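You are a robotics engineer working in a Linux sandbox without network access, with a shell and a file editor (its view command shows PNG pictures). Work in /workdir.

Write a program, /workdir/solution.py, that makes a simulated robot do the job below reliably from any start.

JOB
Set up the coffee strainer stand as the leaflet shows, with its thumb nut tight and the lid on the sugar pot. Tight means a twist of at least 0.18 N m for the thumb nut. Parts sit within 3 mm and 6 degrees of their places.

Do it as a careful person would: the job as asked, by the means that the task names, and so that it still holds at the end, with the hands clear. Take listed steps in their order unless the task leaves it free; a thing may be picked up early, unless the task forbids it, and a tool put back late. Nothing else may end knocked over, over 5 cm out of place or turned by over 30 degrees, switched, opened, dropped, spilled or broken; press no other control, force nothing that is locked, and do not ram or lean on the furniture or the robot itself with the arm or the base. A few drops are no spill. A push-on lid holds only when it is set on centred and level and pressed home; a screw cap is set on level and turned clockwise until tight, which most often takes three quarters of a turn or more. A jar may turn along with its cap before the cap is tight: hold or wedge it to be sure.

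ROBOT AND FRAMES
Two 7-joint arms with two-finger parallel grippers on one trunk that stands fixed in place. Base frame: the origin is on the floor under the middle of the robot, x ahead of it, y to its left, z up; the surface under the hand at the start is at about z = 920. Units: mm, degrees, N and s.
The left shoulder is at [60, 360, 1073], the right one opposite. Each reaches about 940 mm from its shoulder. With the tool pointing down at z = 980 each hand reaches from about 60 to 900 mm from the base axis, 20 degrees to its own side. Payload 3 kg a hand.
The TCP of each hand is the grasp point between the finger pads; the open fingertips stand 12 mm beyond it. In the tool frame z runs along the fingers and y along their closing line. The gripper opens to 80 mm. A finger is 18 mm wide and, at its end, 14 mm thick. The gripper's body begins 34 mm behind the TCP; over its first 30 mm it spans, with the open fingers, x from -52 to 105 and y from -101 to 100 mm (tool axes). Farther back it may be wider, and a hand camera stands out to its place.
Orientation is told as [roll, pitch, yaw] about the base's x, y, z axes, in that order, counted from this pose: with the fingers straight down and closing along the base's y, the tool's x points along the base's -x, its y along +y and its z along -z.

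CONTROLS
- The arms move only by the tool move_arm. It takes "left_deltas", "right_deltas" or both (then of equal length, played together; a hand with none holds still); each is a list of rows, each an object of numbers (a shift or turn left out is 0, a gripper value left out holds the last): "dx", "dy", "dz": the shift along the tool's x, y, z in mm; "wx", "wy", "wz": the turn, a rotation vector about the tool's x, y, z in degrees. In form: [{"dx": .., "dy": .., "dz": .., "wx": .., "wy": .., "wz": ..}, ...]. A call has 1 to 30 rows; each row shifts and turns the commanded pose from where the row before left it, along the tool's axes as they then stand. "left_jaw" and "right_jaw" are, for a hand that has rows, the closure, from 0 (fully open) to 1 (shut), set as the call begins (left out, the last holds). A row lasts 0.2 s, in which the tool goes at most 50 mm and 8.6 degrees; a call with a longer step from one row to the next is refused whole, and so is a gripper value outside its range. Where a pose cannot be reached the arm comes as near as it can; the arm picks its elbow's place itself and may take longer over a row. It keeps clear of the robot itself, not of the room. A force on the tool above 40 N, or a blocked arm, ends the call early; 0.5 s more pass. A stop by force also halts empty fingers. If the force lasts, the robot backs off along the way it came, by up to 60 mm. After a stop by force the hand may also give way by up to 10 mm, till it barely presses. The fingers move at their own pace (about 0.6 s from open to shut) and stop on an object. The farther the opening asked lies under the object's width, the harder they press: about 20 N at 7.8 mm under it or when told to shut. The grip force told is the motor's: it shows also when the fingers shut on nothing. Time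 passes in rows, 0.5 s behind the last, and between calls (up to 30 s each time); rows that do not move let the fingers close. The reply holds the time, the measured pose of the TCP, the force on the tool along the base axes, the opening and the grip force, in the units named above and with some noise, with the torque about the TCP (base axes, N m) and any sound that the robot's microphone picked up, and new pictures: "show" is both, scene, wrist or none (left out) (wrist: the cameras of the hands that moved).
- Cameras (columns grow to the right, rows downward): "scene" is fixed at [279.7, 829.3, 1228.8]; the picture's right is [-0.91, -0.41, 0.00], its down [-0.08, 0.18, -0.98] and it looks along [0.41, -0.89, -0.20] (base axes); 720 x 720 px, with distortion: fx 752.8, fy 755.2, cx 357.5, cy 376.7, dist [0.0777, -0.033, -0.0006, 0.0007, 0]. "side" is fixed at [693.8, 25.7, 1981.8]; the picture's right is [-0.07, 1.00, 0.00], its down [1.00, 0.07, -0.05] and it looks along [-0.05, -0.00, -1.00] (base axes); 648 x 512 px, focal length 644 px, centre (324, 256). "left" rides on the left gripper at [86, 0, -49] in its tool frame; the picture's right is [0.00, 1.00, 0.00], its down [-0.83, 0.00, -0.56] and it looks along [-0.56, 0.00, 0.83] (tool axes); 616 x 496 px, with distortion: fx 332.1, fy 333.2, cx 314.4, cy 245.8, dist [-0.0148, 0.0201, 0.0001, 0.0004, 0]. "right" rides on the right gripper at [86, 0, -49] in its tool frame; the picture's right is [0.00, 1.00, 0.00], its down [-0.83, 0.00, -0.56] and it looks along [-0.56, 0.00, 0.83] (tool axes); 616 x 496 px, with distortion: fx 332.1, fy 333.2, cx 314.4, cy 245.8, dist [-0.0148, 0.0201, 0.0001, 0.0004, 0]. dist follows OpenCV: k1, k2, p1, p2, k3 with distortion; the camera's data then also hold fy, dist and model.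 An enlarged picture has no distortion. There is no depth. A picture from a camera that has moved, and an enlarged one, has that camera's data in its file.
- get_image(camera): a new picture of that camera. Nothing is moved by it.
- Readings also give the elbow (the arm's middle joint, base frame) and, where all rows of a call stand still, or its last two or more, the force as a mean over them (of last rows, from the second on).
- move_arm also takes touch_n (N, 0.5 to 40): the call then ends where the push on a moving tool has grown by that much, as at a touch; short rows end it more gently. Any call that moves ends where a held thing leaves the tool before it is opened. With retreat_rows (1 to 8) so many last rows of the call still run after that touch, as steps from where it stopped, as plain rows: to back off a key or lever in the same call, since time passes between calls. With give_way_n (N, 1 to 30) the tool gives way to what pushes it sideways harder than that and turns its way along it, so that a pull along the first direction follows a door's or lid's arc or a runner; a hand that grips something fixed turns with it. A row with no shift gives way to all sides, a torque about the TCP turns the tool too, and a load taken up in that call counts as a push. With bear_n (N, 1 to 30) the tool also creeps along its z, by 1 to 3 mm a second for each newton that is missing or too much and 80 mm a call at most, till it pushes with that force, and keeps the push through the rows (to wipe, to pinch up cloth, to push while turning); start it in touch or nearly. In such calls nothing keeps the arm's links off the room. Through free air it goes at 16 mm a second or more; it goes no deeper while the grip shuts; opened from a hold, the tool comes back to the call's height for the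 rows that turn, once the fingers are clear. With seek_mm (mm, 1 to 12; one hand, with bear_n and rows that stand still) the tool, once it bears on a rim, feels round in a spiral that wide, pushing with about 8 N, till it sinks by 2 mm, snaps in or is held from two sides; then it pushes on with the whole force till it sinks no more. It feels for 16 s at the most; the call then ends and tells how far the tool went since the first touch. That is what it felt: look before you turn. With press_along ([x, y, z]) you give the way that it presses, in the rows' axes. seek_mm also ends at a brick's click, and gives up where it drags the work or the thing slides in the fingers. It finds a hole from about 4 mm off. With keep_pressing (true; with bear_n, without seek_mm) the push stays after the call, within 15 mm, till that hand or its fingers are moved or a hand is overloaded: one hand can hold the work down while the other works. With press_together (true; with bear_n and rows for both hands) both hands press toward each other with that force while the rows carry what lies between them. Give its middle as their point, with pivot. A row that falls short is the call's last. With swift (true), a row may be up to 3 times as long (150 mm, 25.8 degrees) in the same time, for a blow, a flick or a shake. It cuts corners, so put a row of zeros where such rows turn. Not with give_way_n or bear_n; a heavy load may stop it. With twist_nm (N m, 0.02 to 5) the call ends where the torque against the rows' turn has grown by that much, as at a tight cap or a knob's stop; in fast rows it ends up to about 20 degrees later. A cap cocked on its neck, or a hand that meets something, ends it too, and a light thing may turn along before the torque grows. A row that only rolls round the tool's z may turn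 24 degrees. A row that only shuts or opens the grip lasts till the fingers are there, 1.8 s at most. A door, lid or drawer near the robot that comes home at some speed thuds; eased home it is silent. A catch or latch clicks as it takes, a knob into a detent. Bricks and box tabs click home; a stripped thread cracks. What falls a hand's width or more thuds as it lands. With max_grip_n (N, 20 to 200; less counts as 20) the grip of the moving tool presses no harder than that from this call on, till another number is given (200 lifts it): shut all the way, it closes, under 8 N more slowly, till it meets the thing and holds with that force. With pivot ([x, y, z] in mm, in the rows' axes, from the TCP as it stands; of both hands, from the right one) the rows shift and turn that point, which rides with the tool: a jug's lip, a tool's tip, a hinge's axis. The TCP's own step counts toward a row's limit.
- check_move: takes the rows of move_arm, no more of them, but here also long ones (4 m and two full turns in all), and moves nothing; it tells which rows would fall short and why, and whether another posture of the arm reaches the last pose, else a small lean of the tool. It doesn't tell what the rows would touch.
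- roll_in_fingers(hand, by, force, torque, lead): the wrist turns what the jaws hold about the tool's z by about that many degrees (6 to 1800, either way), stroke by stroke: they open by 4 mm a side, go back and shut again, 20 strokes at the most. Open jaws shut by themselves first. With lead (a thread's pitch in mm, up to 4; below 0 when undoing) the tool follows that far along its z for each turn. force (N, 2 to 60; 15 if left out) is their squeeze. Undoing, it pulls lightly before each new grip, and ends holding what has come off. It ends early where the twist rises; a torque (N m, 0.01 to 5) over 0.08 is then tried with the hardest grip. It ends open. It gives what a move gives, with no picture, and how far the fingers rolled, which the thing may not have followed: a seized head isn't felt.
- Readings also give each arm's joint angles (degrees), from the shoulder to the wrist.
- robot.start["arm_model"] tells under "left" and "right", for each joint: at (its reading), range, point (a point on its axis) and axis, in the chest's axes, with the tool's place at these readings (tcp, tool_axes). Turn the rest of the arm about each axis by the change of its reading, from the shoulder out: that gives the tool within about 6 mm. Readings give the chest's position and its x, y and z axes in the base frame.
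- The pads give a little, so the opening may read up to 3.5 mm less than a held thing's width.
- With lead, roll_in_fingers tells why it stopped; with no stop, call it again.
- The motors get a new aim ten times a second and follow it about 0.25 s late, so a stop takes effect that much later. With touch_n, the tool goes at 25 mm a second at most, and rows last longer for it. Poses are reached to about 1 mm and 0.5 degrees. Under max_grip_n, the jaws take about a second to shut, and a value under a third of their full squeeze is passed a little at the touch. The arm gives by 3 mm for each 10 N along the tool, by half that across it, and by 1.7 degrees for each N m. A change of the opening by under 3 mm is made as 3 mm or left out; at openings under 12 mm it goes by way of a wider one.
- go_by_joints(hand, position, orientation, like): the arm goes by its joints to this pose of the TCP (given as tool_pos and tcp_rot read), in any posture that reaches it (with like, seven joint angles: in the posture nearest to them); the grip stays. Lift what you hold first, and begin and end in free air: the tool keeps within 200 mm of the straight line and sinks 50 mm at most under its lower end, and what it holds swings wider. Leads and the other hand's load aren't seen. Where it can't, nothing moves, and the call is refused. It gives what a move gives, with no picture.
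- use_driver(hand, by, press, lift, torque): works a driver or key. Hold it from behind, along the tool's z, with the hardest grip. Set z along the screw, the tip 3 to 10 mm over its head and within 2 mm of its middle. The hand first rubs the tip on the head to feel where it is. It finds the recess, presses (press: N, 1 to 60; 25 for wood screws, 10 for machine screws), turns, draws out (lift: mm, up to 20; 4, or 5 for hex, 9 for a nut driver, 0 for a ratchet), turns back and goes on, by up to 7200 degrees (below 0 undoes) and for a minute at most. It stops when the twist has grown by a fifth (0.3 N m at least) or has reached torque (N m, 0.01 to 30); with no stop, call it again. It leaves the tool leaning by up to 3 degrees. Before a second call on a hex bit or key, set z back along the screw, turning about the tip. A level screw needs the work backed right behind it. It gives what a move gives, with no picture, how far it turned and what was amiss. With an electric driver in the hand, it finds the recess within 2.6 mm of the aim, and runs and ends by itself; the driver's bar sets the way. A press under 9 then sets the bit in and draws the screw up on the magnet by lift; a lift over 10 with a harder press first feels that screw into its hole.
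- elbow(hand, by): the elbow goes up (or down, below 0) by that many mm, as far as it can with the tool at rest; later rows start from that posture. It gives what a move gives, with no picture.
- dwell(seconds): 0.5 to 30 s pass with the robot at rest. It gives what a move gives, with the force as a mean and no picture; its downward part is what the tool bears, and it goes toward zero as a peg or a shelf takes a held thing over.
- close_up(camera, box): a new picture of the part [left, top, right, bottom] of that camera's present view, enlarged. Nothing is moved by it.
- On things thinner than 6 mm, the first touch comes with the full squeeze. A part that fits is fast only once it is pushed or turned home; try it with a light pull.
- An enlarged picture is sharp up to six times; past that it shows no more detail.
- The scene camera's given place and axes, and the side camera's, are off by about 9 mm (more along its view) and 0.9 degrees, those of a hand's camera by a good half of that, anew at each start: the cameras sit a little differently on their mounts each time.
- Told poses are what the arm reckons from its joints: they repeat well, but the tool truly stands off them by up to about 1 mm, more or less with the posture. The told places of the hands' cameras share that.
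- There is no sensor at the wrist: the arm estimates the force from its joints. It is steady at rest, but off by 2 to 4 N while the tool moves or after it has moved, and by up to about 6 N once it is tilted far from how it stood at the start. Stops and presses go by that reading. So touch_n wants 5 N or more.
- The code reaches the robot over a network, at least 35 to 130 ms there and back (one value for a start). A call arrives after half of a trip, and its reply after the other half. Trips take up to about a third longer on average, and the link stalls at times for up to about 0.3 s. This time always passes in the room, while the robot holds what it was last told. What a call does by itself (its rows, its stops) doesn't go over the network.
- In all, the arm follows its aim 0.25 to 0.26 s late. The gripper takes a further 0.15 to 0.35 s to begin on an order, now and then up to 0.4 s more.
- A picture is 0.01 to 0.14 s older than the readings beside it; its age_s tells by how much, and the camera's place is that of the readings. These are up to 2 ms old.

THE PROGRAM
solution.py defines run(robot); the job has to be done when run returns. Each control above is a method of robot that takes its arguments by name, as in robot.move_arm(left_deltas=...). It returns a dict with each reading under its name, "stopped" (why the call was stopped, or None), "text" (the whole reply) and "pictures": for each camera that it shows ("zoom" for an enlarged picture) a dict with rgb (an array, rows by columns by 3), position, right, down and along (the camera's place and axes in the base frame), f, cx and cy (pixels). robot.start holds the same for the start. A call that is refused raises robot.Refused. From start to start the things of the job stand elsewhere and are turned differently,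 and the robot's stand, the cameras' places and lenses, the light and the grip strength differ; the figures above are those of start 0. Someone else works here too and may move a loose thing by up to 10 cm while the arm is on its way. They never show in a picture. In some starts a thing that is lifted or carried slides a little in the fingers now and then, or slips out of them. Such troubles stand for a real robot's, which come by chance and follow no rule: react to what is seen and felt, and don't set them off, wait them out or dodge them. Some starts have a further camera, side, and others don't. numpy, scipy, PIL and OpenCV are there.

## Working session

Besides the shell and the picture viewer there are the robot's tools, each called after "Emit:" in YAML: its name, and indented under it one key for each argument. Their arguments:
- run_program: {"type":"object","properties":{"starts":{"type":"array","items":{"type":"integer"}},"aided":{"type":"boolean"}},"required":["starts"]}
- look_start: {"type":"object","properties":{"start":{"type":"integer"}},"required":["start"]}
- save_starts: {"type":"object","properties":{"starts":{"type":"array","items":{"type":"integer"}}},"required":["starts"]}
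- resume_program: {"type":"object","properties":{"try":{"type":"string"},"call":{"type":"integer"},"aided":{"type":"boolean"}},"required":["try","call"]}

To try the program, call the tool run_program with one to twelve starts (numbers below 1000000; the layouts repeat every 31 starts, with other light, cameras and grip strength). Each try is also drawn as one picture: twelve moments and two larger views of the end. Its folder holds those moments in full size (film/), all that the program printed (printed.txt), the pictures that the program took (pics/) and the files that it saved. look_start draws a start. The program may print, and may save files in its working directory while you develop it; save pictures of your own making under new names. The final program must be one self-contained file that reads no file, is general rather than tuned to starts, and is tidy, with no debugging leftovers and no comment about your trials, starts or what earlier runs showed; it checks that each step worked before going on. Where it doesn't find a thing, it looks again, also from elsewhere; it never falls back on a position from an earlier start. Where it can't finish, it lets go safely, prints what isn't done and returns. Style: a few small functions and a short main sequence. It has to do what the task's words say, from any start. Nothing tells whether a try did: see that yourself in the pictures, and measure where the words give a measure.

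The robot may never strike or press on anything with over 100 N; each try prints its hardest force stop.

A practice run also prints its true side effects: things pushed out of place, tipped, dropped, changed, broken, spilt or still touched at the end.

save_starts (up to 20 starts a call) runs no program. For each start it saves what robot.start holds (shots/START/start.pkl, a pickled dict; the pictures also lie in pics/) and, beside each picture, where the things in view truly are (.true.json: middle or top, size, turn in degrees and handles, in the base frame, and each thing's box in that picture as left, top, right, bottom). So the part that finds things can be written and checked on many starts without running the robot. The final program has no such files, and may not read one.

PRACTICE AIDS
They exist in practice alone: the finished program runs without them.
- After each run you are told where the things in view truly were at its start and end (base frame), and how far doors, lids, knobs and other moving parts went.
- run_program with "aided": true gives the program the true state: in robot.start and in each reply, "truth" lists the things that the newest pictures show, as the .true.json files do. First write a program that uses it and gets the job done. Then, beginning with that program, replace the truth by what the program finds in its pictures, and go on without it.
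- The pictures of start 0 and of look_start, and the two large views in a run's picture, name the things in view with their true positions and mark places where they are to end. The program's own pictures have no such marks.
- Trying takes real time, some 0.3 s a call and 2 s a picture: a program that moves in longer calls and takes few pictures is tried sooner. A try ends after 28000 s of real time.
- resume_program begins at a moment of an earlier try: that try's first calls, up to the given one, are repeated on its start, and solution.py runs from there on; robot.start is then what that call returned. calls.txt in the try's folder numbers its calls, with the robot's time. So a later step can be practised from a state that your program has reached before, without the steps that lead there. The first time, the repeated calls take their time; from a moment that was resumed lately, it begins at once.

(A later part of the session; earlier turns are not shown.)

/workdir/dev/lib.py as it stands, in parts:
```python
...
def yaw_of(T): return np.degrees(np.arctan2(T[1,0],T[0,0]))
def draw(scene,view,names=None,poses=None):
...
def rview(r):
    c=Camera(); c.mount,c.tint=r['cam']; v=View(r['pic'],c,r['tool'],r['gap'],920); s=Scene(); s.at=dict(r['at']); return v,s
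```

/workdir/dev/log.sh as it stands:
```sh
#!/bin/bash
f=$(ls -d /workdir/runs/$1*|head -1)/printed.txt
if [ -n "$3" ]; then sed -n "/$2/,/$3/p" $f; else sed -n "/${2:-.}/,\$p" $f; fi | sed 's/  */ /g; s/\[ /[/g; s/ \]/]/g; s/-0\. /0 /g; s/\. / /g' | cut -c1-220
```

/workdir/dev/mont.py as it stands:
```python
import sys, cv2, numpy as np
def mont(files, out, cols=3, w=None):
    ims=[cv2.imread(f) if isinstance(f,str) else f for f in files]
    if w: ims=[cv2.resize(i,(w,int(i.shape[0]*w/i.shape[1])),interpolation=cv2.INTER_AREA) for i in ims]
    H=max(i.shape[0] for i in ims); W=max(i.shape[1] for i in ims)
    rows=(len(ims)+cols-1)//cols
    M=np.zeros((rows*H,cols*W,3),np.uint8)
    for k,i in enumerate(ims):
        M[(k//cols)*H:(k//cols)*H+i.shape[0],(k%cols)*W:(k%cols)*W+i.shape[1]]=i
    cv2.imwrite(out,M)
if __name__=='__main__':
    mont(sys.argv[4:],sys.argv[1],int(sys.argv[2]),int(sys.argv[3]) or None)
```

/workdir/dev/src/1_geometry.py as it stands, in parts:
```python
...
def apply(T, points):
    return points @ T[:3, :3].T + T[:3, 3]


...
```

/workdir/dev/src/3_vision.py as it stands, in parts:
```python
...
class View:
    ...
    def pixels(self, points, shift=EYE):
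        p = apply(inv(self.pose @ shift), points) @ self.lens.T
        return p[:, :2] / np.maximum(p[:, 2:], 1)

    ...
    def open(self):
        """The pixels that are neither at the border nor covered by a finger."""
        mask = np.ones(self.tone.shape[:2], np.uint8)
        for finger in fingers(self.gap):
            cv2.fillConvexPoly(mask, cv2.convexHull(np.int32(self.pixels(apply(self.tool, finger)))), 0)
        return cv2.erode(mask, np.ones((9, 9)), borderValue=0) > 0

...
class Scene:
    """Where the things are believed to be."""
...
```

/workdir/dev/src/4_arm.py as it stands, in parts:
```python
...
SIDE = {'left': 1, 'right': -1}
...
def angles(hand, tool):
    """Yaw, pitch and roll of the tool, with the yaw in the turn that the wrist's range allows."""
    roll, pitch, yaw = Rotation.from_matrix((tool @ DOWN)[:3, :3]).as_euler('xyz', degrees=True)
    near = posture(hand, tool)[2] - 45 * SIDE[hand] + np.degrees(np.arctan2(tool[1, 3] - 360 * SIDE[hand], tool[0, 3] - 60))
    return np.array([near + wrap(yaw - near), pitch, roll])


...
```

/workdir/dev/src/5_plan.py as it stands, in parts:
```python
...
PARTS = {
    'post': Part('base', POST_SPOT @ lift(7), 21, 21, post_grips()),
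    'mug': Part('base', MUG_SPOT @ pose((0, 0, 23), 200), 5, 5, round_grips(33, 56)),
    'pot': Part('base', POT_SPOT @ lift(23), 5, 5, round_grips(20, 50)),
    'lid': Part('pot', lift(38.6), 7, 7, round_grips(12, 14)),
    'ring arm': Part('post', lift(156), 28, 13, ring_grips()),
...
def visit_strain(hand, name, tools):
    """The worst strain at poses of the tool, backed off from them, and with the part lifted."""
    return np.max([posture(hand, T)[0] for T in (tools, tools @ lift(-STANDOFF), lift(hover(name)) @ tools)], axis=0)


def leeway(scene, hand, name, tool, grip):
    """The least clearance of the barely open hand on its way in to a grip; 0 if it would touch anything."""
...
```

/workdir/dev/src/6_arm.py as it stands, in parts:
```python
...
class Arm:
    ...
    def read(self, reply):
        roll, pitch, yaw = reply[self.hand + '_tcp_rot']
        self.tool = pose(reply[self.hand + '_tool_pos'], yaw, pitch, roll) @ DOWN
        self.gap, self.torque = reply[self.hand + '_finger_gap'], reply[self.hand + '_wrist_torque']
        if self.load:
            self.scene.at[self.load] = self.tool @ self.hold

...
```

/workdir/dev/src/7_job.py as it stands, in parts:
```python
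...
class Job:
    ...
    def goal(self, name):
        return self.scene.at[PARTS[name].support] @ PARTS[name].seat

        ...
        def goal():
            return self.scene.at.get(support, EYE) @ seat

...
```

Emit:
run_program:
  starts: [34,35]
  aided: true

```text
start 34: the program ran to its end; ended at 594 s after 221 calls; force stops 0; side effects: none; picture: runs/023_start34/film.png
truly, at the start (base frame, mm): soapstone base middle [689.0, 74.0, 934.0], turned -93.0 degrees; square post middle [565.0, 2.0, 931.0], turned 84.0 degrees; enamel mug middle [578.0, 265.0, 949.0], turned 9.0 degrees; sugar pot middle [492.0, 65.0, 943.0], turned 120.0 degrees; sugar pot lid middle [564.0, -235.0, 934.0], turned 5.0 degrees; ring arm middle [718.0, 272.0, 927.0], turned 52.0 degrees; coffee strainer middle [729.0, -175.0, 970.0], turned -28.0 degrees; thumb nut middle [572.0, 135.0, 928.0], turned 51.0 degrees; drip beaker middle [698.0, -159.0, 955.0], turned -68.0 degrees
truly, at the end (base frame, mm): soapstone base middle [689.0, 74.0, 934.0], turned -93.0 degrees; square post middle [738.0, 111.0, 1019.0], turned -93.0 degrees; enamel mug middle [663.0, 127.0, 972.0], turned 107.0 degrees; sugar pot middle [670.0, 15.0, 966.0], turned 26.0 degrees; sugar pot lid middle [670.0, 15.0, 996.0], turned 76.0 degrees; ring arm middle [718.0, 272.0, 927.0], turned 52.0 degrees; coffee strainer middle [729.0, -175.0, 970.0], turned -28.0 degrees; thumb nut middle [572.0, 135.0, 928.0], turned 51.0 degrees
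ilt 0
    v43 lid      [0.88] at [ 562.6 -236.1  919.9] moved [-0.5 -0.3 -0.   0.   0.  -0. ] err [-1.4 -1.1  0.4] tilt 0
    v44 lid      [0.87] at [ 562.9 -235.9  919.8] moved [ 0.3  0.2 -0.1 -0.   0.   0. ] err [-1.1 -0.9  0.3] tilt 0
    aim 4 [ 0.4 -0.1  0.3] q [35.9, 7.4, -18.5, 128.8, -15.4, 49.8, -62.2]
    v45 lid      [0.88] at [ 562.  -236.3  948.6] moved [-1.1 -0.3 -0.3 -0.5  0.   0. ] err [-2.  -1.2 -0.9] tilt 0
[242 s, call 148] put 
    v46 lid      [0.8] at [ 670.2   15.  1009.1] moved [-1.8  0.1 -0.3 -0.1 -0.1  0. ] err [-0.8 -2.  -1.4] tilt 0
    v46 pot      [0.91] at [669.   13.8 941.3] moved [-1.8 -1.1 -1.9 -0.   0.   0. ] err [-1.1 -1.2 -1.9] tilt 0
    v47 lid      [0.8] at [669.1  13.5 992. ] moved [-0.2 -0.  -0.5  0.   0.2  0. ] err [-0.9 -1.6 -1.5] tilt 1
    v47 pot      [0.8] at [668.9  13.8 941.2] moved [-0.1  0.  -0.2  0.   0.   0. ] err [-1.1 -1.2 -2. ] tilt 0
    aim 2 [-0.1 -0.   0. ] q [39.7, 27.5, -7.2, 90.9, -9.8, 52.9, -122.5]
    v48 lid      [0.84] at [668.5  13.8 980.9] moved [ 0.4  0.1  0.6 -0.  -0.2 -0. ] err [-1.5 -1.2 -1.6] tilt 0
    v48 pot      [1.0] at [669.   13.8 941.2] moved [ 0.1 -0.   0.  -0.  -0.  -0. ] err [-1.  -1.3 -2. ] tilt 0
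[252 s, call 156] release 
    v49 lid      [0.79] at [668.3  13.9 981. ] moved [-0.2  0.   0.1 -0.1  0.5  0. ] err [-1.6 -1.1 -0.5] tilt 0
  !! [258 s, call 160] no grip is found for the ring arm
Trouble: no grip is found for the ring arm.
[258 s, call 160] let_go 
[258 s, call 160] let_go 
[258 s, call 160] find_all 
  !! [316 s, call 172] no grip is found for the ring arm
Trouble: no grip is found for the ring arm.
[316 s, call 172] let_go 
[316 s, call 172] let_go 
[316 s, call 172] find_all 
  !! [377 s, call 184] no grip is found for the ring arm
Trouble: no grip is found for the ring arm.
[377 s, call 184] let_go 
[377 s, call 184] let_go 
[377 s, call 184] find_all 
  !! [438 s, call 196] no grip is found for the ring arm
Trouble: no grip is found for the ring arm.
[438 s, call 196] let_go 
[438 s, call 196] let_go 
[438 s, call 196] find_all 
  !! [498 s, call 208] no grip is found for the ring arm
Trouble: no grip is found for the ring arm.
[498 s, call 208] let_go 
[498 s, call 208] let_go 
[498 s, call 208] find_all 
  !! [558 s, call 220] no grip is found for the ring arm
Trouble: no grip is found for the ring arm.
  !! [558 s, call 220] too many attempts
Not done: ring arm, nut, strainer
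[558 s, call 220] let_go 
[558 s, call 220] let_go 
cpu 1157 s, 70 pictures

start 35: the program ran to its end; ended at 815 s after 468 calls; force stops 0; side effects: none; picture: runs/023_start35/film.png
truly, at the start (base frame, mm): soapstone base middle [741.0, 28.0, 934.0], turned -89.0 degrees; square post middle [623.0, -48.0, 931.0], turned 79.0 degrees; enamel mug middle [633.0, 201.0, 949.0], turned -135.0 degrees; sugar pot middle [543.0, 0.0, 943.0], turned 27.0 degrees; sugar pot lid middle [479.0, -75.0, 934.0], turned -85.0 degrees; ring arm middle [762.0, 220.0, 927.0], turned -180.0 degrees; coffee strainer middle [747.0, -200.0, 970.0], turned -73.0 degrees; thumb nut middle [515.0, 244.0, 928.0], turned -57.0 degrees; drip beaker middle [737.0, -167.0, 955.0], turned -113.0 degrees
truly, at the end (base frame, mm): soapstone base middle [741.0, 28.0, 934.0], turned -89.0 degrees; square post middle [786.0, 69.0, 1019.0], turned -89.0 degrees; enamel mug middle [713.0, 79.0, 972.0], turned 109.0 degrees; sugar pot middle [728.0, -32.0, 966.0], turned -48.0 degrees; sugar pot lid middle [728.0, -32.0, 996.0], turned -24.0 degrees; ring arm middle [738.0, 68.0, 1089.0], turned -89.0 degrees; coffee strainer middle [716.0, 34.0, 1076.0], turned -90.0 degrees; thumb nut middle [785.0, 69.0, 1105.0], turned -170.0 degrees
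7 -0.1  0.8 -0.5] err [-0.7  2.4  1.7] tilt 0
    aim 4 [-0.  -0.3 -0.5] q [50.8, 26.5, -28.0, 84.3, 23.9, 51.8, -73.9]
    v82 strainer [0.78] at [ 715.3   71.9 1098.4] moved [-0.4 -0.3  0.3  0.2 -0.   0. ] err [-1.1  3.9  0.9] tilt 2
    v82 ring arm [0.65, 0.59, 0.62] at [ 785.9   70.3 1084.6] moved [-1.5 -0.5 -0.1  0.  -0.   0.4] err [-1.1  1.6  1.6] tilt 0
[734 s, call 419] release 
    v83 strainer [0.66, 0.74, 0.74] at [ 716.3   68.9 1096.9] moved [ 1.  -3.  -1.5 -1.5 -0.3 -0.4] err [-0.3  0.4  0.4] tilt 1
  !! [739 s, call 423] the strainer is 2.8 mm and 2 degrees off its place
Trouble: the strainer is 2.8 mm and 2 degrees off its place.
[739 s, call 423] let_go 
[739 s, call 423] let_go 
[739 s, call 423] find_all 
[769 s, call 435] pick ('strainer', 'left', 0.52, [-91.0, 0.0, 31.0], [-91.0, 1.0, 30.0], [60.0, -2.0, 14.0])
    v88 strainer [0.93] at [ 716.7   67.5 1096.2] moved [ 0.4 -1.4 -0.7  1.  -0.2  0.1] err [ 0.2 -0.6 -0.9] tilt 1
    v89 strainer [0.87] at [ 716.3   67.5 1096.3] moved [-0.4  0.   0.1 -0.1 -0.1 -0. ] err [-0.2 -0.6 -0.7] tilt 1
    v90 strainer [0.88] at [ 716.2   67.8 1097.4] moved [-0.1  0.3  1.  -0.   0.   0. ] err [-0.2 -0.4  0.3] tilt 1
    v91 strainer [0.8] at [ 716.2   67.5 1097.2] moved [ 0.  -0.3 -0.1 -0.   0.  -0.2] err [-0.3 -0.7  0.2] tilt 1
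    aim 4 [0.3 0.2 0.6] q [18.0, 21.4, 14.7, 93.0, -30.8, 43.0, -42.7]
    v92 strainer [0.9] at [ 716.3   67.  1176.8] moved [-0.1 -0.1 -0.8 -0.5  0.3 -0.3] err [-0.5 -0.4 -0. ] tilt 0
[794 s, call 453] put 
    v93 strainer [0.9] at [ 715.1   71.3 1178.6] moved [-0.2  0.6 -0.1 -0.   0.2  0.1] err [-0.4 -0.8 -0.7] tilt 1
    v93 ring arm [0.82] at [ 786.8   67.8 1084.6] moved [ 0.9 -2.5 -0.   0.  -0.   0. ] err [-0.2 -1.   1.6] tilt 0
    v94 strainer [0.9] at [ 716.    68.2 1111.9] moved [ 0.1 -0.5  0.2  0.   0.2 -0.1] err [-0.5 -0.8 -0.4] tilt 1
    v94 ring arm [0.85] at [ 787.5   68.2 1084.7] moved [ 0.7  0.4  0.2 -0.   0.   0.2] err [ 0.5 -0.7  1.7] tilt 0
    aim 4 [-0.  -0.6 -1. ] q [18.8, 21.6, 14.4, 90.8, -31.2, 45.9, -41.7]
    v95 strainer [0.93] at [ 716.1   68.4 1097. ] moved [ 0.4  0.2 -0.2 -0.4 -0.  -0.2] err [-1.1 -0.8  0.1] tilt 1
    v95 ring arm [0.8] at [ 786.3   68.  1083.6] moved [-1.2 -0.2 -1.2 -0.   0.   0.2] err [ 0.3 -0.1  0.6] tilt 1
[806 s, call 463] release 
    v96 strainer [0.91] at [ 715.3   68.4 1096. ] moved [-0.8 -0.1 -1.1 -0.  -1.1  0.8] err [-0.1  0.1 -1. ] tilt 1
[811 s, call 467] let_go 
[814 s, call 468] let_go 
cpu 60 s, 97 pictures
```

```bash
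cd /workdir; dev/log.sh 023_start35 | grep -E '^\[|!!|STOP' | cut -c1-150 | head -50; dev/log.sh 023_start35 "pick ('nut" "v82 strainer" | cut -c1-170
```

```text
[0 s, call 0] calibrate 
[24 s, call 14] calibrate 
[51 s, call 28] find_all 
[51 s, call 28] pick ('post', 'left', 1.55, [-101.0, 30.0, 0.0], [-89.0, -60.0, 0.0], [-7.0, 0.0, 96.0])
 !! [98 s, call 39] the post has shifted
[98 s, call 39] let_go 
[101 s, call 41] let_go 
[101 s, call 41] find_all 
[127 s, call 52] pick ('post', 'left', 1.65, [-101.0, 30.0, -0.0], [-89.0, -60.0, 0.0], [-7.0, 0.0, 96.0])
[153 s, call 70] put 
[168 s, call 80] release 
[173 s, call 84] pick ('mug', 'left', 0.14, [-15.0, 15.0, 0.0], [-129.0, 15.0, -0.0], [-1.0, 1.0, 50.0])
[192 s, call 101] put 
[206 s, call 111] release 
[211 s, call 115] pick ('pot', 'right', 0.25, [135.0, -15.0, -0.0], [61.0, -15.0, -0.0], [1.0, -1.0, 37.0])
[234 s, call 129] put 
[245 s, call 139] release 
[250 s, call 143] pick ('lid', 'right', 0.27, [120.0, 15.0, -0.0], [181.0, 15.0, 0.0], [-1.0, 1.0, 29.0])
[269 s, call 160] put 
[279 s, call 168] release 
[285 s, call 172] pick ('ring arm', 'left', 0.82, [90.0, 35.0, 0.0], [-179.0, 35.0, -1.0], [-0.0, -10.0, 18.0])
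[310 s, call 190] put 
[335 s, call 202] release 
[340 s, call 206] pick ('nut', 'left', 0.52, [-90.0, 25.0, 0.0], [-178.0, 27.0, -0.0], [-0.0, -2.0, 17.0])
[359 s, call 222] put 
[373 s, call 232] release 
[378 s, call 236] tighten 
[695 s, call 391] pick ('strainer', 'right', 0.59, [111.0, -14.0, -16.0], [94.0, -16.0, -16.0], [61.0, -1.0, 15.0])
[720 s, call 409] put 
[734 s, call 419] release 
 !! [739 s, call 423] the strainer is 2.8 mm and 2 degrees off its place
[739 s, call 423] let_go 
[739 s, call 423] let_go 
[739 s, call 423] find_all 
[769 s, call 435] pick ('strainer', 'left', 0.52, [-91.0, 0.0, 31.0], [-91.0, 1.0, 30.0], [60.0, -2.0, 14.0])
[794 s, call 453] put 
[806 s, call 463] release 
[811 s, call 467] let_go 
[814 s, call 468] let_go 
[340 s, call 206] pick ('nut', 'left', 0.52, [-90.0, 25.0, 0.0], [-178.0, 27.0, -0.0], [-0.0, -2.0, 17.0])
 v65 nut [1.0] at [515.5 244 920.1] moved [0 -0.7 0 0 0 0.] err [0.5 0 0.1] tilt 0
 v66 nut [0.82] at [515.2 243.8 920.2] moved [-0.3 -0.2 0 0 0 -0.] err [0.2 -0.2 0.2] tilt 0
 v67 nut [0.94] at [515.1 243.6 920.2] moved [-0.1 -0.1 0.1 0 0 -0.] err [0.1 -0.4 0.2] tilt 0
 v68 nut [0.81] at [515.2 243.7 920.2] moved [0.1 0.1 0 0 0 0.] err [0.2 -0.3 0.2] tilt 0
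 aim 3 [-0.2 -0.2 0.1] q [14.7, 3.7, 6.8, 134.9, -29.1, 55.1, -48.6]
 v69 nut [0.93] at [514.5 243.1 950.3] moved [-0.4 -1.2 -0.1 2.4 0 -0.] err [-0.5 -1.3 0.3] tilt 0
[359 s, call 222] put 
 v70 nut [0.86] at [784.7 68.8 1132.8] moved [-1.6 -0.1 -0.8 -0.1 3.9 0.] err [-2.1 -0.3 -0.2] tilt 1
 v70 post [0.92] at [789.2 69 927.2] moved [-1.4 -0.8 0 -0.4 0 -0.] err [-0.6 -0.1 0.1] tilt 1
 v71 nut [0.91] at [782.7 68.5 1116.9] moved [-0.4 0 0 0 0 -0.] err [-2.5 -0.5 -0.1] tilt 3
 v71 post [0.94] at [788.5 68.9 927.2] moved [-0.7 -0.1 0 0 0 -0.] err [-1.3 -0.3 0.1] tilt 1
 aim 4 [-0.5 -0.1 0.2] q [13.1, 28.8, 14.3, 78.3, -24.5, 50.4, -142.4]
 v72 nut [0.93] at [782.9 68.4 1102.6] moved [0.2 0 0 -0.1 2 0.] err [-2 -0.6 -0.4] tilt 1
 v72 post [0.98] at [788.2 68.8 927.2] moved [-0.3 -0.1 0 0 0 -0.] err [-0.6 -0.3 0.1] tilt 1
[373 s, call 232] release 
 v73 nut [0.91] at [783.8 68.7 1104.2] moved [0.9 0.2 1.6 0.4 -0.1 -0.] err [-1.1 -0.4 1.2] tilt 1
[378 s, call 236] tighten 
 strokes left [-360 -15 0.] (300, 90)
 twist [0.27, 0.32, 0.45, 0.27, 0.24, 0.25, 0.28, 0.24, 0.24, 0.25, 0.22, 0.43, 0.3, 0.35]
 v74 nut [0.8] at [788.5 70.1 1096.4] moved [2.9 0.3 -1.9 1.2 0.1 -0.] err [1.5 0.9 -0.6] tilt 0
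 v74 ring arm [0.76] at [787.1 69.1 1082.8] moved [3.6 0.5 -0.3 1.3 1 -1.8] err [-1 0.1 -0.9] tilt 0
The nut holds a twist of 0.36 N m.
[695 s, call 391] pick ('strainer', 'right', 0.59, [111.0, -14.0, -16.0], [94.0, -16.0, -16.0], [61.0, -1.0, 15.0])
 v75 strainer [0.6, 0.6, 0.61] at [737.6 -166.9 991.6] moved [0.9 -1.3 0 0 0 -0.6] err [0.1 0 1.1] tilt 0
 v76 strainer [0.54, 0.55, 0.61] at [737.4 -164.3 989.9] moved [-0.2 2.6 -1.7 0 0 0.2] err [0.1 2.6 -0.6] tilt 0
 v77 strainer [0.85] at [736.3 -162.4 989.7] moved [-1.1 1.9 -0.1 0 0 0.3] err [-0.8 4.5 -0.8] tilt 0
 v78 strainer [0.95] at [736.1 -162.3 990.4] moved [-0.2 0.2 0.7 0 0 -0.1] err [-1.1 4.7 -0.] tilt 0
 aim 4 [0.1 -0.2 0.3] q [31.7, 27.9, -27.5, 96.4, 38.5, 51.5, -122.7]
 v79 strainer [0.82] at [736.1 -163.5 1070.3] moved [0.1 -0.9 -0.7 -0.6 -0.2 0.5] err [-0.7 3.2 0.4] tilt 0
[720 s, call 409] put 
 v80 strainer [0.69, 0.71, 0.69] at [714.2 68.5 1175.7] moved [-0.6 -0.3 -1 -0.7 0.3 -0.] err [-0.6 2.3 -0.3] tilt 2
 v80 ring arm [0.74, 0.77, 0.76] at [787.7 72.3 1082.9] moved [0.6 3.2 0.2 0 0 -0.2] err [-0.4 3.5 -0.7] tilt 0
 v81 strainer [0.78] at [715.8 73.6 1110.9] moved [-0.9 0.5 1.9 1.2 0.3 0.7] err [-1 4 1.] tilt 3
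 v81 ring arm [0.65, 0.68, 0.75] at [787.3 70.8 1084.7] moved [-0.3 -1.5 1.7 -0.1 0.8 -0.5] err [-0.7 2.4 1.7] tilt 0
 aim 4 [0 -0.3 -0.5] q [50.8, 26.5, -28.0, 84.3, 23.9, 51.8, -73.9]
 v82 strainer [0.78] at [715.3 71.9 1098.4] moved [-0.4 -0.3 0.3 0.2 0 0.] err [-1.1 3.9 0.9] tilt 2
```

```bash
cd /workdir; cat >> dev/lib.py <<'E'
def load_state(run,call=None):
    S=pickle.load(open(glob.glob('/workdir/runs/%s*/state.pkl'%run)[0],'rb'))
    if call is None: return S
    s=Scene(); s.at=dict(S[call]['at']); return s,S[call]
E
dev/log.sh 023_start34 | grep -E '^\[|!!|STOP' | cut -c1-150 | head -12; rm -f dev/m.png; python3 - <<'E'
exec(open('dev/lib.py').read())
s,st=load_state('023_start34',160)
for n,T in s.at.items(): print(n,T[:3,3],round(yaw_of(T)))
name='ring arm'; goal=s.at['post']@PARTS[name].seat; print(goal)
for hand in SIDE:
  for g in PARTS[name].grips[:14]:
    a,b=s.at[name]@g.tool,goal@g.tool
    print(hand,angles(hand,a).round(),'%.2f %.1f'%(visit_strain(hand,name,a),leeway(s,hand,name,a,g)),angles(hand,b).round(),'%.2f %.1f'%(visit_strain(hand,name,b),leeway(s,hand,name,b,g)))
E
```

```text
[0 s, call 0] calibrate 
[24 s, call 14] calibrate 
[51 s, call 28] find_all 
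[51 s, call 28] pick ('post', 'left', 0.24, [-96.0, 30.0, -0.0], [-93.0, -60.0, -0.0], [-7.0, 0.0, 106.0])
[104 s, call 46] put 
 call 55 STOP ['stopped in row 8 (left hand): touch'] [738.3, 121.1, 1053.5] [-0.7, -3.1, 2.0] 21.6
[142 s, call 66] release 
[147 s, call 70] pick ('mug', 'left', 0.26, [-110.0, 0.0, -0.0], [-13.0, 0.0, -0.0], [0.0, 0.0, 48.0])
[164 s, call 85] put 
 call 94 STOP ['stopped in row 10 (left hand): touch'] [666.4, 116.1, 990.6] [-1.2, -0.7, 1.2] 55.6
[175 s, call 95] release 
[180 s, call 99] pick ('pot', 'left', 0.06, [-0.0, 0.0, -0.0], [-93.0, -0.0, 0.0], [0.0, 0.0, 34.0])
base [688.97  73.89 919.94] -93
leaflet [855.38  42.24 920.09] -87
post [738.31 111.37 928.66] -92
mug [667.47 115.31 942.7 ] 107
pot [669.04  13.83 941.18] -93
lid [668.32  13.89 980.95] -93
ring arm [681.11 300.49 918.92] 52
nut [571.72 135.01 919.96] 0
strainer [ 697.45 -160.22  989.7 ] -28
beaker [ 697.45 -160.22  919.7 ] -28
[[  -0.04    1.     -0.    738.03]
 [  -1.     -0.04   -0.03  106.72]
 [  -0.03    0.      1.   1084.59]
 [   0.      0.      0.      1.  ]]
left [-218.   -0.   -0.] 1.49 0.0 [-2. -0.  2.] 0.94 8.4
left [142.  15.  -0.] 1.76 0.0 [-2. 15.  2.] 1.76 8.4
left [142.  25.  -0.] 1.50 0.0 [-1. 25.  2.] 2.26 8.4
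left [142.  35.  -0.] 1.00 0.0 [-1. 35.  2.] 2.72 8.4
left [142.  45.  -0.] 0.77 0.0 [-1. 45.  2.] 3.13 8.4
left [-218.  -15.   -0.] 1.38 0.0 [ -3. -15.   2.] 0.18 8.8
left [-218.  -30.   -0.] 1.35 0.0 [ -3. -30.   2.] 0.33 0.0
left [-38.   0.   0.] 0.00 0.0 [-182.    0.   -2.] 0.94 8.4
left [-38.  15.   0.] 0.10 0.0 [-183.   15.   -2.] 0.28 8.8
left [-38.  25.   0.] 0.59 0.0 [-183.   25.   -2.] 0.18 8.9
left [-38.  35.   0.] 1.06 0.0 [-183.   35.   -2.] 0.54 8.5
left [-38.  45.   0.] 1.49 0.0 [-184.   45.   -2.] 0.88 0.0
left [-38. -15.   0.] 0.47 0.0 [-182.  -15.   -2.] 1.76 8.4
left [-38. -30.   0.] 0.84 0.0 [-181.  -30.   -2.] 2.50 8.4
right [142.  -0.  -0.] 2.41 0.0 [-2. -0.  2.] 1.88 8.4
right [142.  15.  -0.] 2.34 0.0 [-2. 15.  2.] 2.58 8.4
right [142.  25.  -0.] 2.32 0.0 [-1. 25.  2.] 3.02 8.4
right [142.  35.  -0.] 2.32 0.0 [-1. 35.  2.] 3.43 8.4
right [142.  45.  -0.] 2.33 0.0 [-1. 45.  2.] 3.78 8.4
right [142. -15.  -0.] 2.52 0.0 [ -3. -15.   2.] 1.26 8.8
right [142. -30.  -0.] 2.66 0.0 [ -3. -30.   2.] 0.78 0.0
right [-38.   0.   0.] 2.41 0.0 [178.   0.  -2.] 1.88 8.4
right [-38.  15.   0.] 2.52 0.0 [177.  15.  -2.] 1.26 8.8
right [-38.  25.   0.] 2.61 0.0 [177.  25.  -2.] 0.93 8.9
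right [-38.  35.   0.] 2.71 0.0 [177.  35.  -2.] 0.65 8.5
right [-38.  45.   0.] 2.82 0.0 [176.  45.  -2.] 0.42 0.0
right [-38. -15.   0.] 2.34 0.0 [178. -15.  -2.] 2.58 8.4
right [-38. -30.   0.] 2.32 0.0 [179. -30.  -2.] 3.23 8.4
```

```bash
cd /workdir; cat > dev/t_refit.py <<'E'
exec(open('/workdir/dev/lib.py').read())
import collections
MID={'base':(0,0,14),'post':(0,0,92),'mug':(11,0,29),'pot':(0,0,22.8),'lid':(0,0,14.5),'ring arm':(0,-47,7),'nut':(0,0,8),'strainer':(34.5,0,-20.5)}
def fits(runs,names=None):
    for run in runs:
        for f in sorted(glob.glob('/workdir/runs/%s*/rec.pkl'%run)):
            for i,r in enumerate(pickle.load(open(f,'rb'))):
                todo=[x for x in r['fits'] if not names or x[0] in names]
                if not todo: continue
                v,s=rview(r)
                for n,T,N,slack,axes in r['fits']:
                    if not names or n in names: yield f.split('/')[3],i,r,v,s,n,T,N,slack,axes
                    s.at[n]=N
E
rm -f dev/m.png; python3 - <<'E'
exec(open('dev/t_refit.py').read())
ims=[]
want={('023_start35',i) for i in (20,27,30,33,40,47,50,53,58,63,68,71,73,74,76,81)}
for run,i,r,v,s,n,T,N,slack,axes in fits(['023_start35']):
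    if (run,i) in want:
        want.discard((run,i)); s.at[n]=N
        for m,_,M,_,_ in r['fits']: s.at[m]=M
        im=draw(s,v,[x[0] for x in r['fits']]); c=v.pixels(apply(N,np.array([MID[n]],float)))[0]*2
        x,y=int(np.clip(c[0]-250,0,1232-500)),int(np.clip(c[1]-220,0,992-440))
        im=cv2.resize(im[y:y+440,x:x+500],None,fx=.8,fy=.8,interpolation=cv2.INTER_AREA); cv2.putText(im,'%d %s'%(i,n),(5,18),0,.6,(255,255,255),2); ims.append(im)
while len(ims)%4: ims.append(ims[0]*0)
cv2.imwrite('dev/m.png',np.vstack([np.hstack(ims[k:k+4]) for k in range(0,len(ims),4)]))
E
```

```text
(no output)
```

View /workdir/dev/m.png

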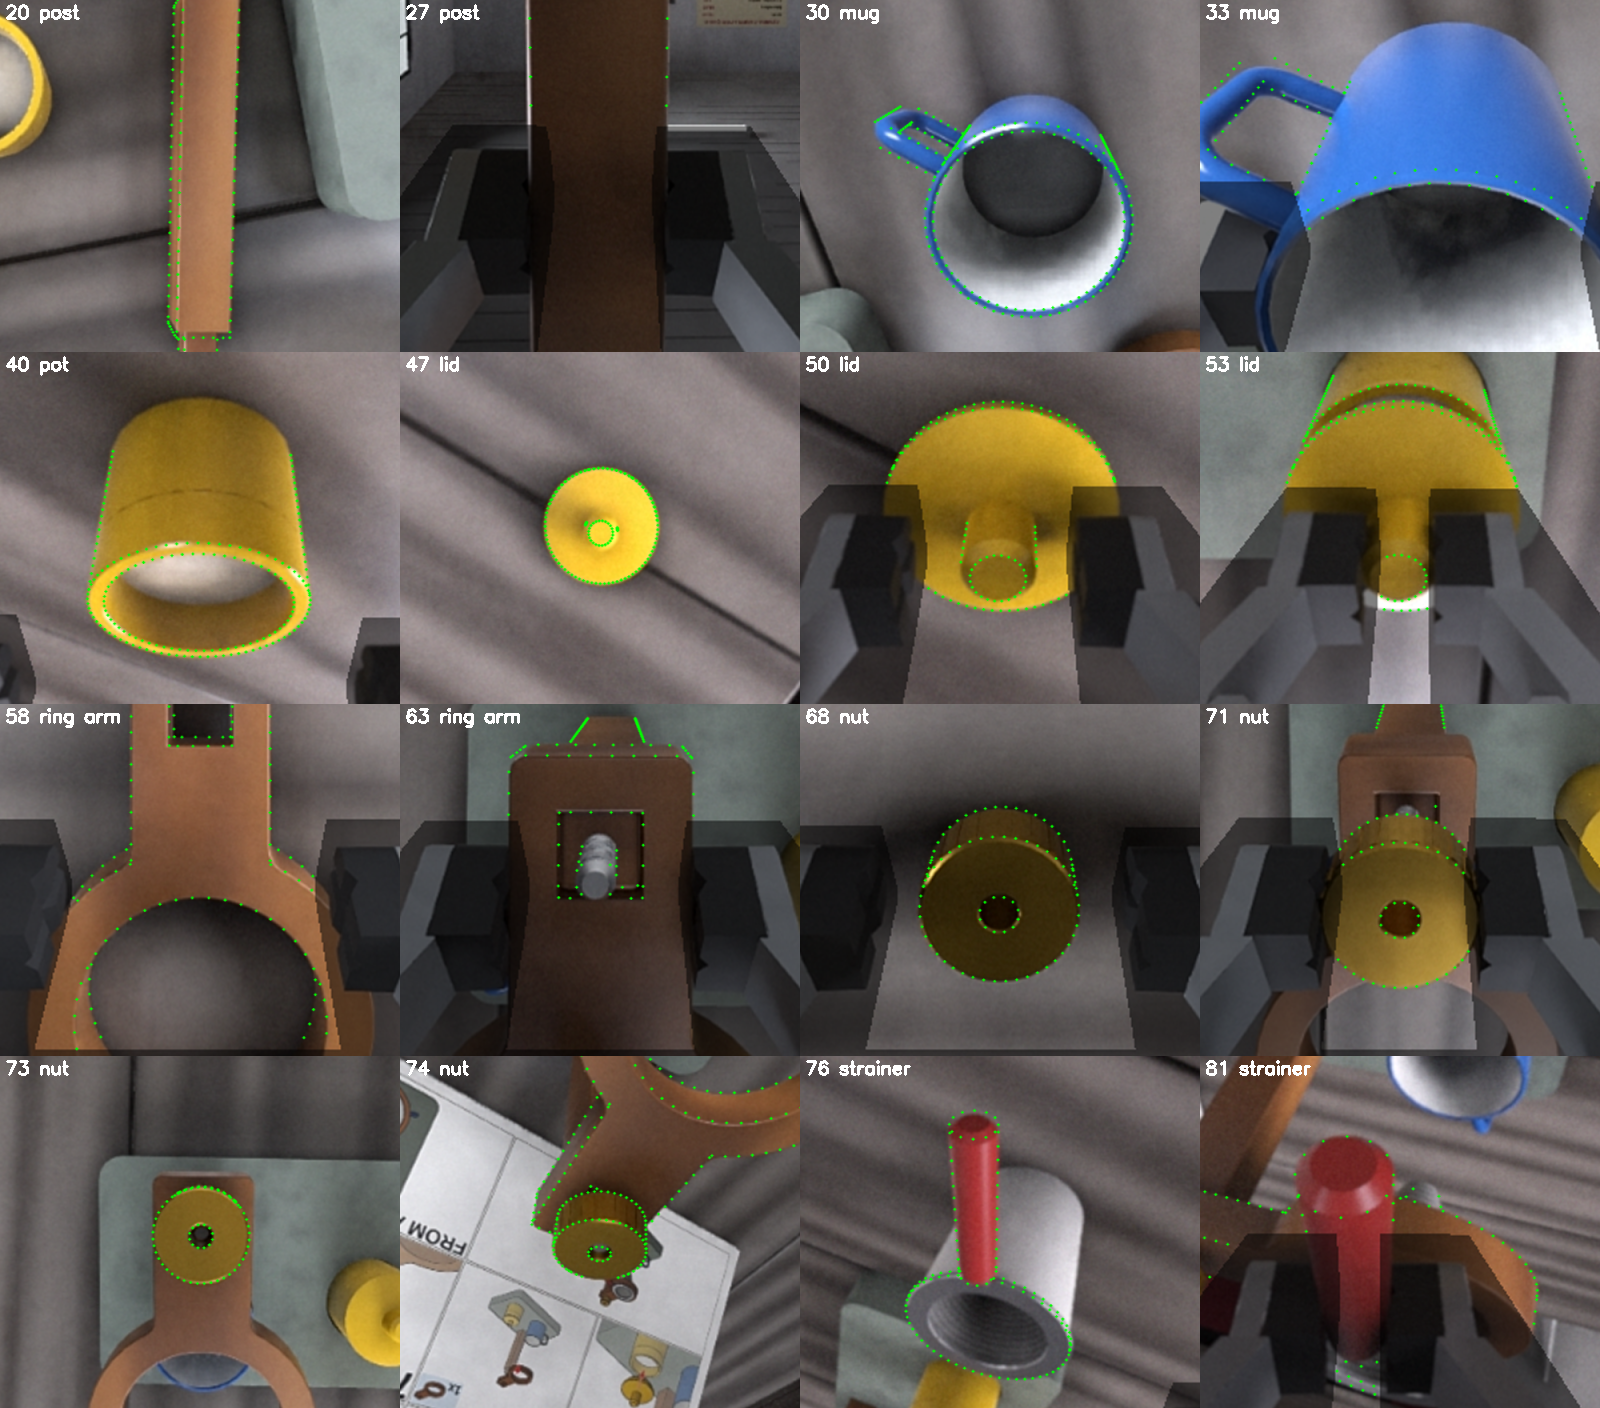

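```bash
cd /workdir; rm -f dev/m.png; python3 - <<'E'
exec(open('dev/t_refit.py').read())
ims=[]
want={('023_start35',i) for i in (36,83,89,90,92,96)}
for run,i,r,v,s,n,T,N,slack,axes in fits(['023_start35']):
    if (run,i) in want:
        want.discard((run,i)); s.at[n]=N; print(r['truth'].get(n))
        for m,_,M,_,_ in r['fits']: s.at[m]=M
        im=draw(s,v,[x[0] for x in r['fits']]); c=v.pixels(apply(N,np.array([MID[n]],float)))[0]*2
        x,y=int(np.clip(c[0]-265,0,1232-530)),int(np.clip(c[1]-300,0,992-560))
        im=im[y:y+560,x:x+530].copy(); cv2.putText(im,'%d %s'%(i,n),(5,18),0,.6,(255,255,255),2); ims.append(im)
cv2.imwrite('dev/m.png',np.vstack([np.hstack(ims[k:k+3]) for k in range(0,len(ims),3)]))
E
```

```text
{'name': 'enamel mug', 'centre': [713.0, 79.0, 972.0], 'size': [79.0, 56.0, 58.0], 'yaw': 109.0, 'tilt': 0, 'foot_top_z': [943.0, 1001.0]}
{'name': 'coffee strainer', 'centre': [716.0, 34.0, 1076.0], 'size': [137.0, 68.0, 75.0], 'yaw': -91.0, 'tilt': 1, 'foot_top_z': [1038.0, 1114.0]}
{'name': 'coffee strainer', 'centre': [716.0, 34.0, 1076.0], 'size': [137.0, 68.0, 75.0], 'yaw': -91.0, 'tilt': 1, 'foot_top_z': [1038.0, 1114.0]}
{'name': 'coffee strainer', 'centre': [716.0, 34.0, 1076.0], 'size': [137.0, 68.0, 75.0], 'yaw': -91.0, 'tilt': 1, 'foot_top_z': [1038.0, 1114.0]}
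{'name': 'coffee strainer', 'centre': [716.0, 33.0, 1156.0], 'size': [137.0, 68.0, 75.0], 'yaw': -91.0, 'tilt': 0, 'foot_top_z': [1118.0, 1194.0]}
{'name': 'coffee strainer', 'centre': [716.0, 34.0, 1076.0], 'size': [137.0, 68.0, 75.0], 'yaw': -90.0, 'tilt': 1, 'foot_top_z': [1038.0, 1114.0]}
```

View /workdir/dev/m.png

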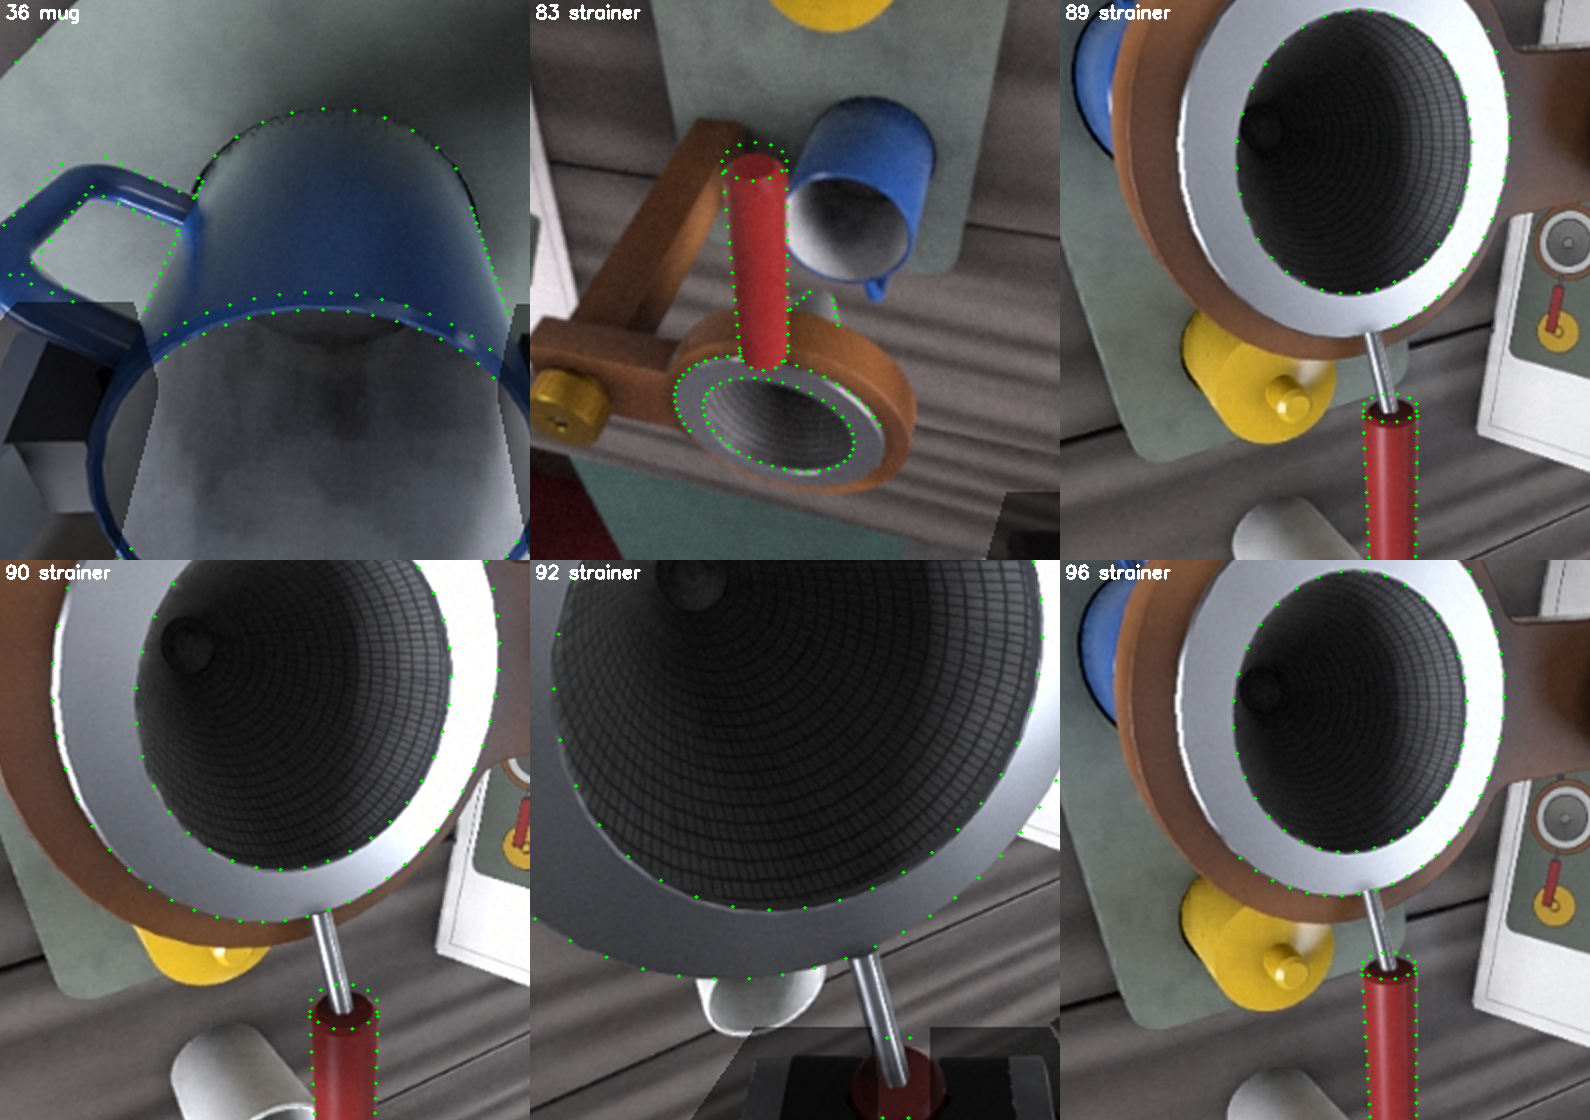

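```bash
cd /workdir; dev/log.sh 023_start35 "pick ('post" "pick ('mug" | cut -c1-130 | head -32
```

```text
[51 s, call 28] pick ('post', 'left', 1.55, [-101.0, 30.0, 0.0], [-89.0, -60.0, 0.0], [-7.0, 0.0, 96.0])
 v12 post [0.72, 0.73, 0.7] at [641.5 41.6 930.2] moved [0.6 -1.7 -1 0 0 -0.3] err [0.2 -0.5 -0.8] tilt 90
 v13 post [0.83] at [640.9 41.7 930.3] moved [-0.6 0.1 0.1 0 0 0.] err [-0.3 -0.5 -0.7] tilt 90
 v14 post [0.84] at [641 41.9 930.4] moved [0 0.2 0.1 0 0 -0.1] err [-0.4 -0.3 -0.6] tilt 90
 v15 post [0.92] at [640.8 40.7 933.] moved [-0.2 -1.2 2.6 0 0 0.1] err [-0.3 -1.5 2.] tilt 90
 !! [98 s, call 39] the post has shifted
Trouble: the post has shifted.
[98 s, call 39] let_go 
[101 s, call 41] let_go 
[101 s, call 41] find_all 
[127 s, call 52] pick ('post', 'left', 1.65, [-101.0, 30.0, -0.0], [-89.0, -60.0, 0.0], [-7.0, 0.0, 96.0])
 v20 post [0.81] at [640.3 40.5 933.] moved [-0.5 -0.2 0 0 0 -0.1] err [-1 -1.7 2.] tilt 90
 v21 post [0.85] at [640.5 40.5 933.1] moved [0.2 0 0.1 0 0 -0.] err [-0.8 -1.6 2.1] tilt 90
 v22 post [0.86] at [640.8 40.8 933.1] moved [0.3 0.2 0 0 0 -0.] err [-0.5 -1.4 2.1] tilt 90
 v23 post [0.92] at [641 40.5 932.9] moved [0.1 -0.2 -0.2 0 0 0.1] err [-0.2 -1.6 1.9] tilt 90
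 aim 4 [0 -0.5 -0.5] q [39.0, 45.7, 6.3, 69.5, -29.3, 83.9, -49.0]
 v24 post [0.96] at [641.3 40.9 976.] moved [0.1 0.1 0.6 -0.2 0 -0.2] err [-0.8 -2.3 1.8] tilt 90
[153 s, call 70] put 
 v25 post [0.94] at [787.3 69.6 969.5] moved [0 -1 -1.1 0.3 0 -0.] err [-0.7 -0.3 0.5] tilt 1
 v25 base [0.93] at [741 28.6 919.8] moved [-0.5 -1 -1 0.1 0 -0.1] err [0 0.6 -0.2] tilt 0
 v26 post [0.96] at [787.8 70.7 953.2] moved [-0.1 0.6 0.3 0.6 0.2 -0.1] err [-0.2 -0.5 0.2] tilt 0
 v26 base [0.86] at [740.8 28.2 919.8] moved [-0.2 -0.4 0 0 0 -0.1] err [-0.2 0.2 -0.2] tilt 0
 aim 4 [-0.3 0 0.] q [-11.4, 44.1, 32.8, 76.8, 44.8, 57.3, -100.8]
 v27 post [1.0] at [787.1 69.1 927.3] moved [-0.3 0.1 -0.2 0.5 -0.1 0.] err [-0.7 -1.2 0.3] tilt 0
 v27 base [0.9] at [740.8 28.8 919.9] moved [-0.1 0.6 0.1 0 0 0.] err [-0.3 0.7 -0.1] tilt 0
[168 s, call 80] release 
 v28 post [0.94] at [787.2 69.7 927.7] moved [0.1 0.6 0.4 0.6 -0.2 -0.2] err [-0.9 -1.4 0.6] tilt 0
[173 s, call 84] pick ('mug', 'left', 0.14, [-15.0, 15.0, 0.0], [-129.0, 15.0, -0.0], [-1.0, 1.0, 50.0])
```

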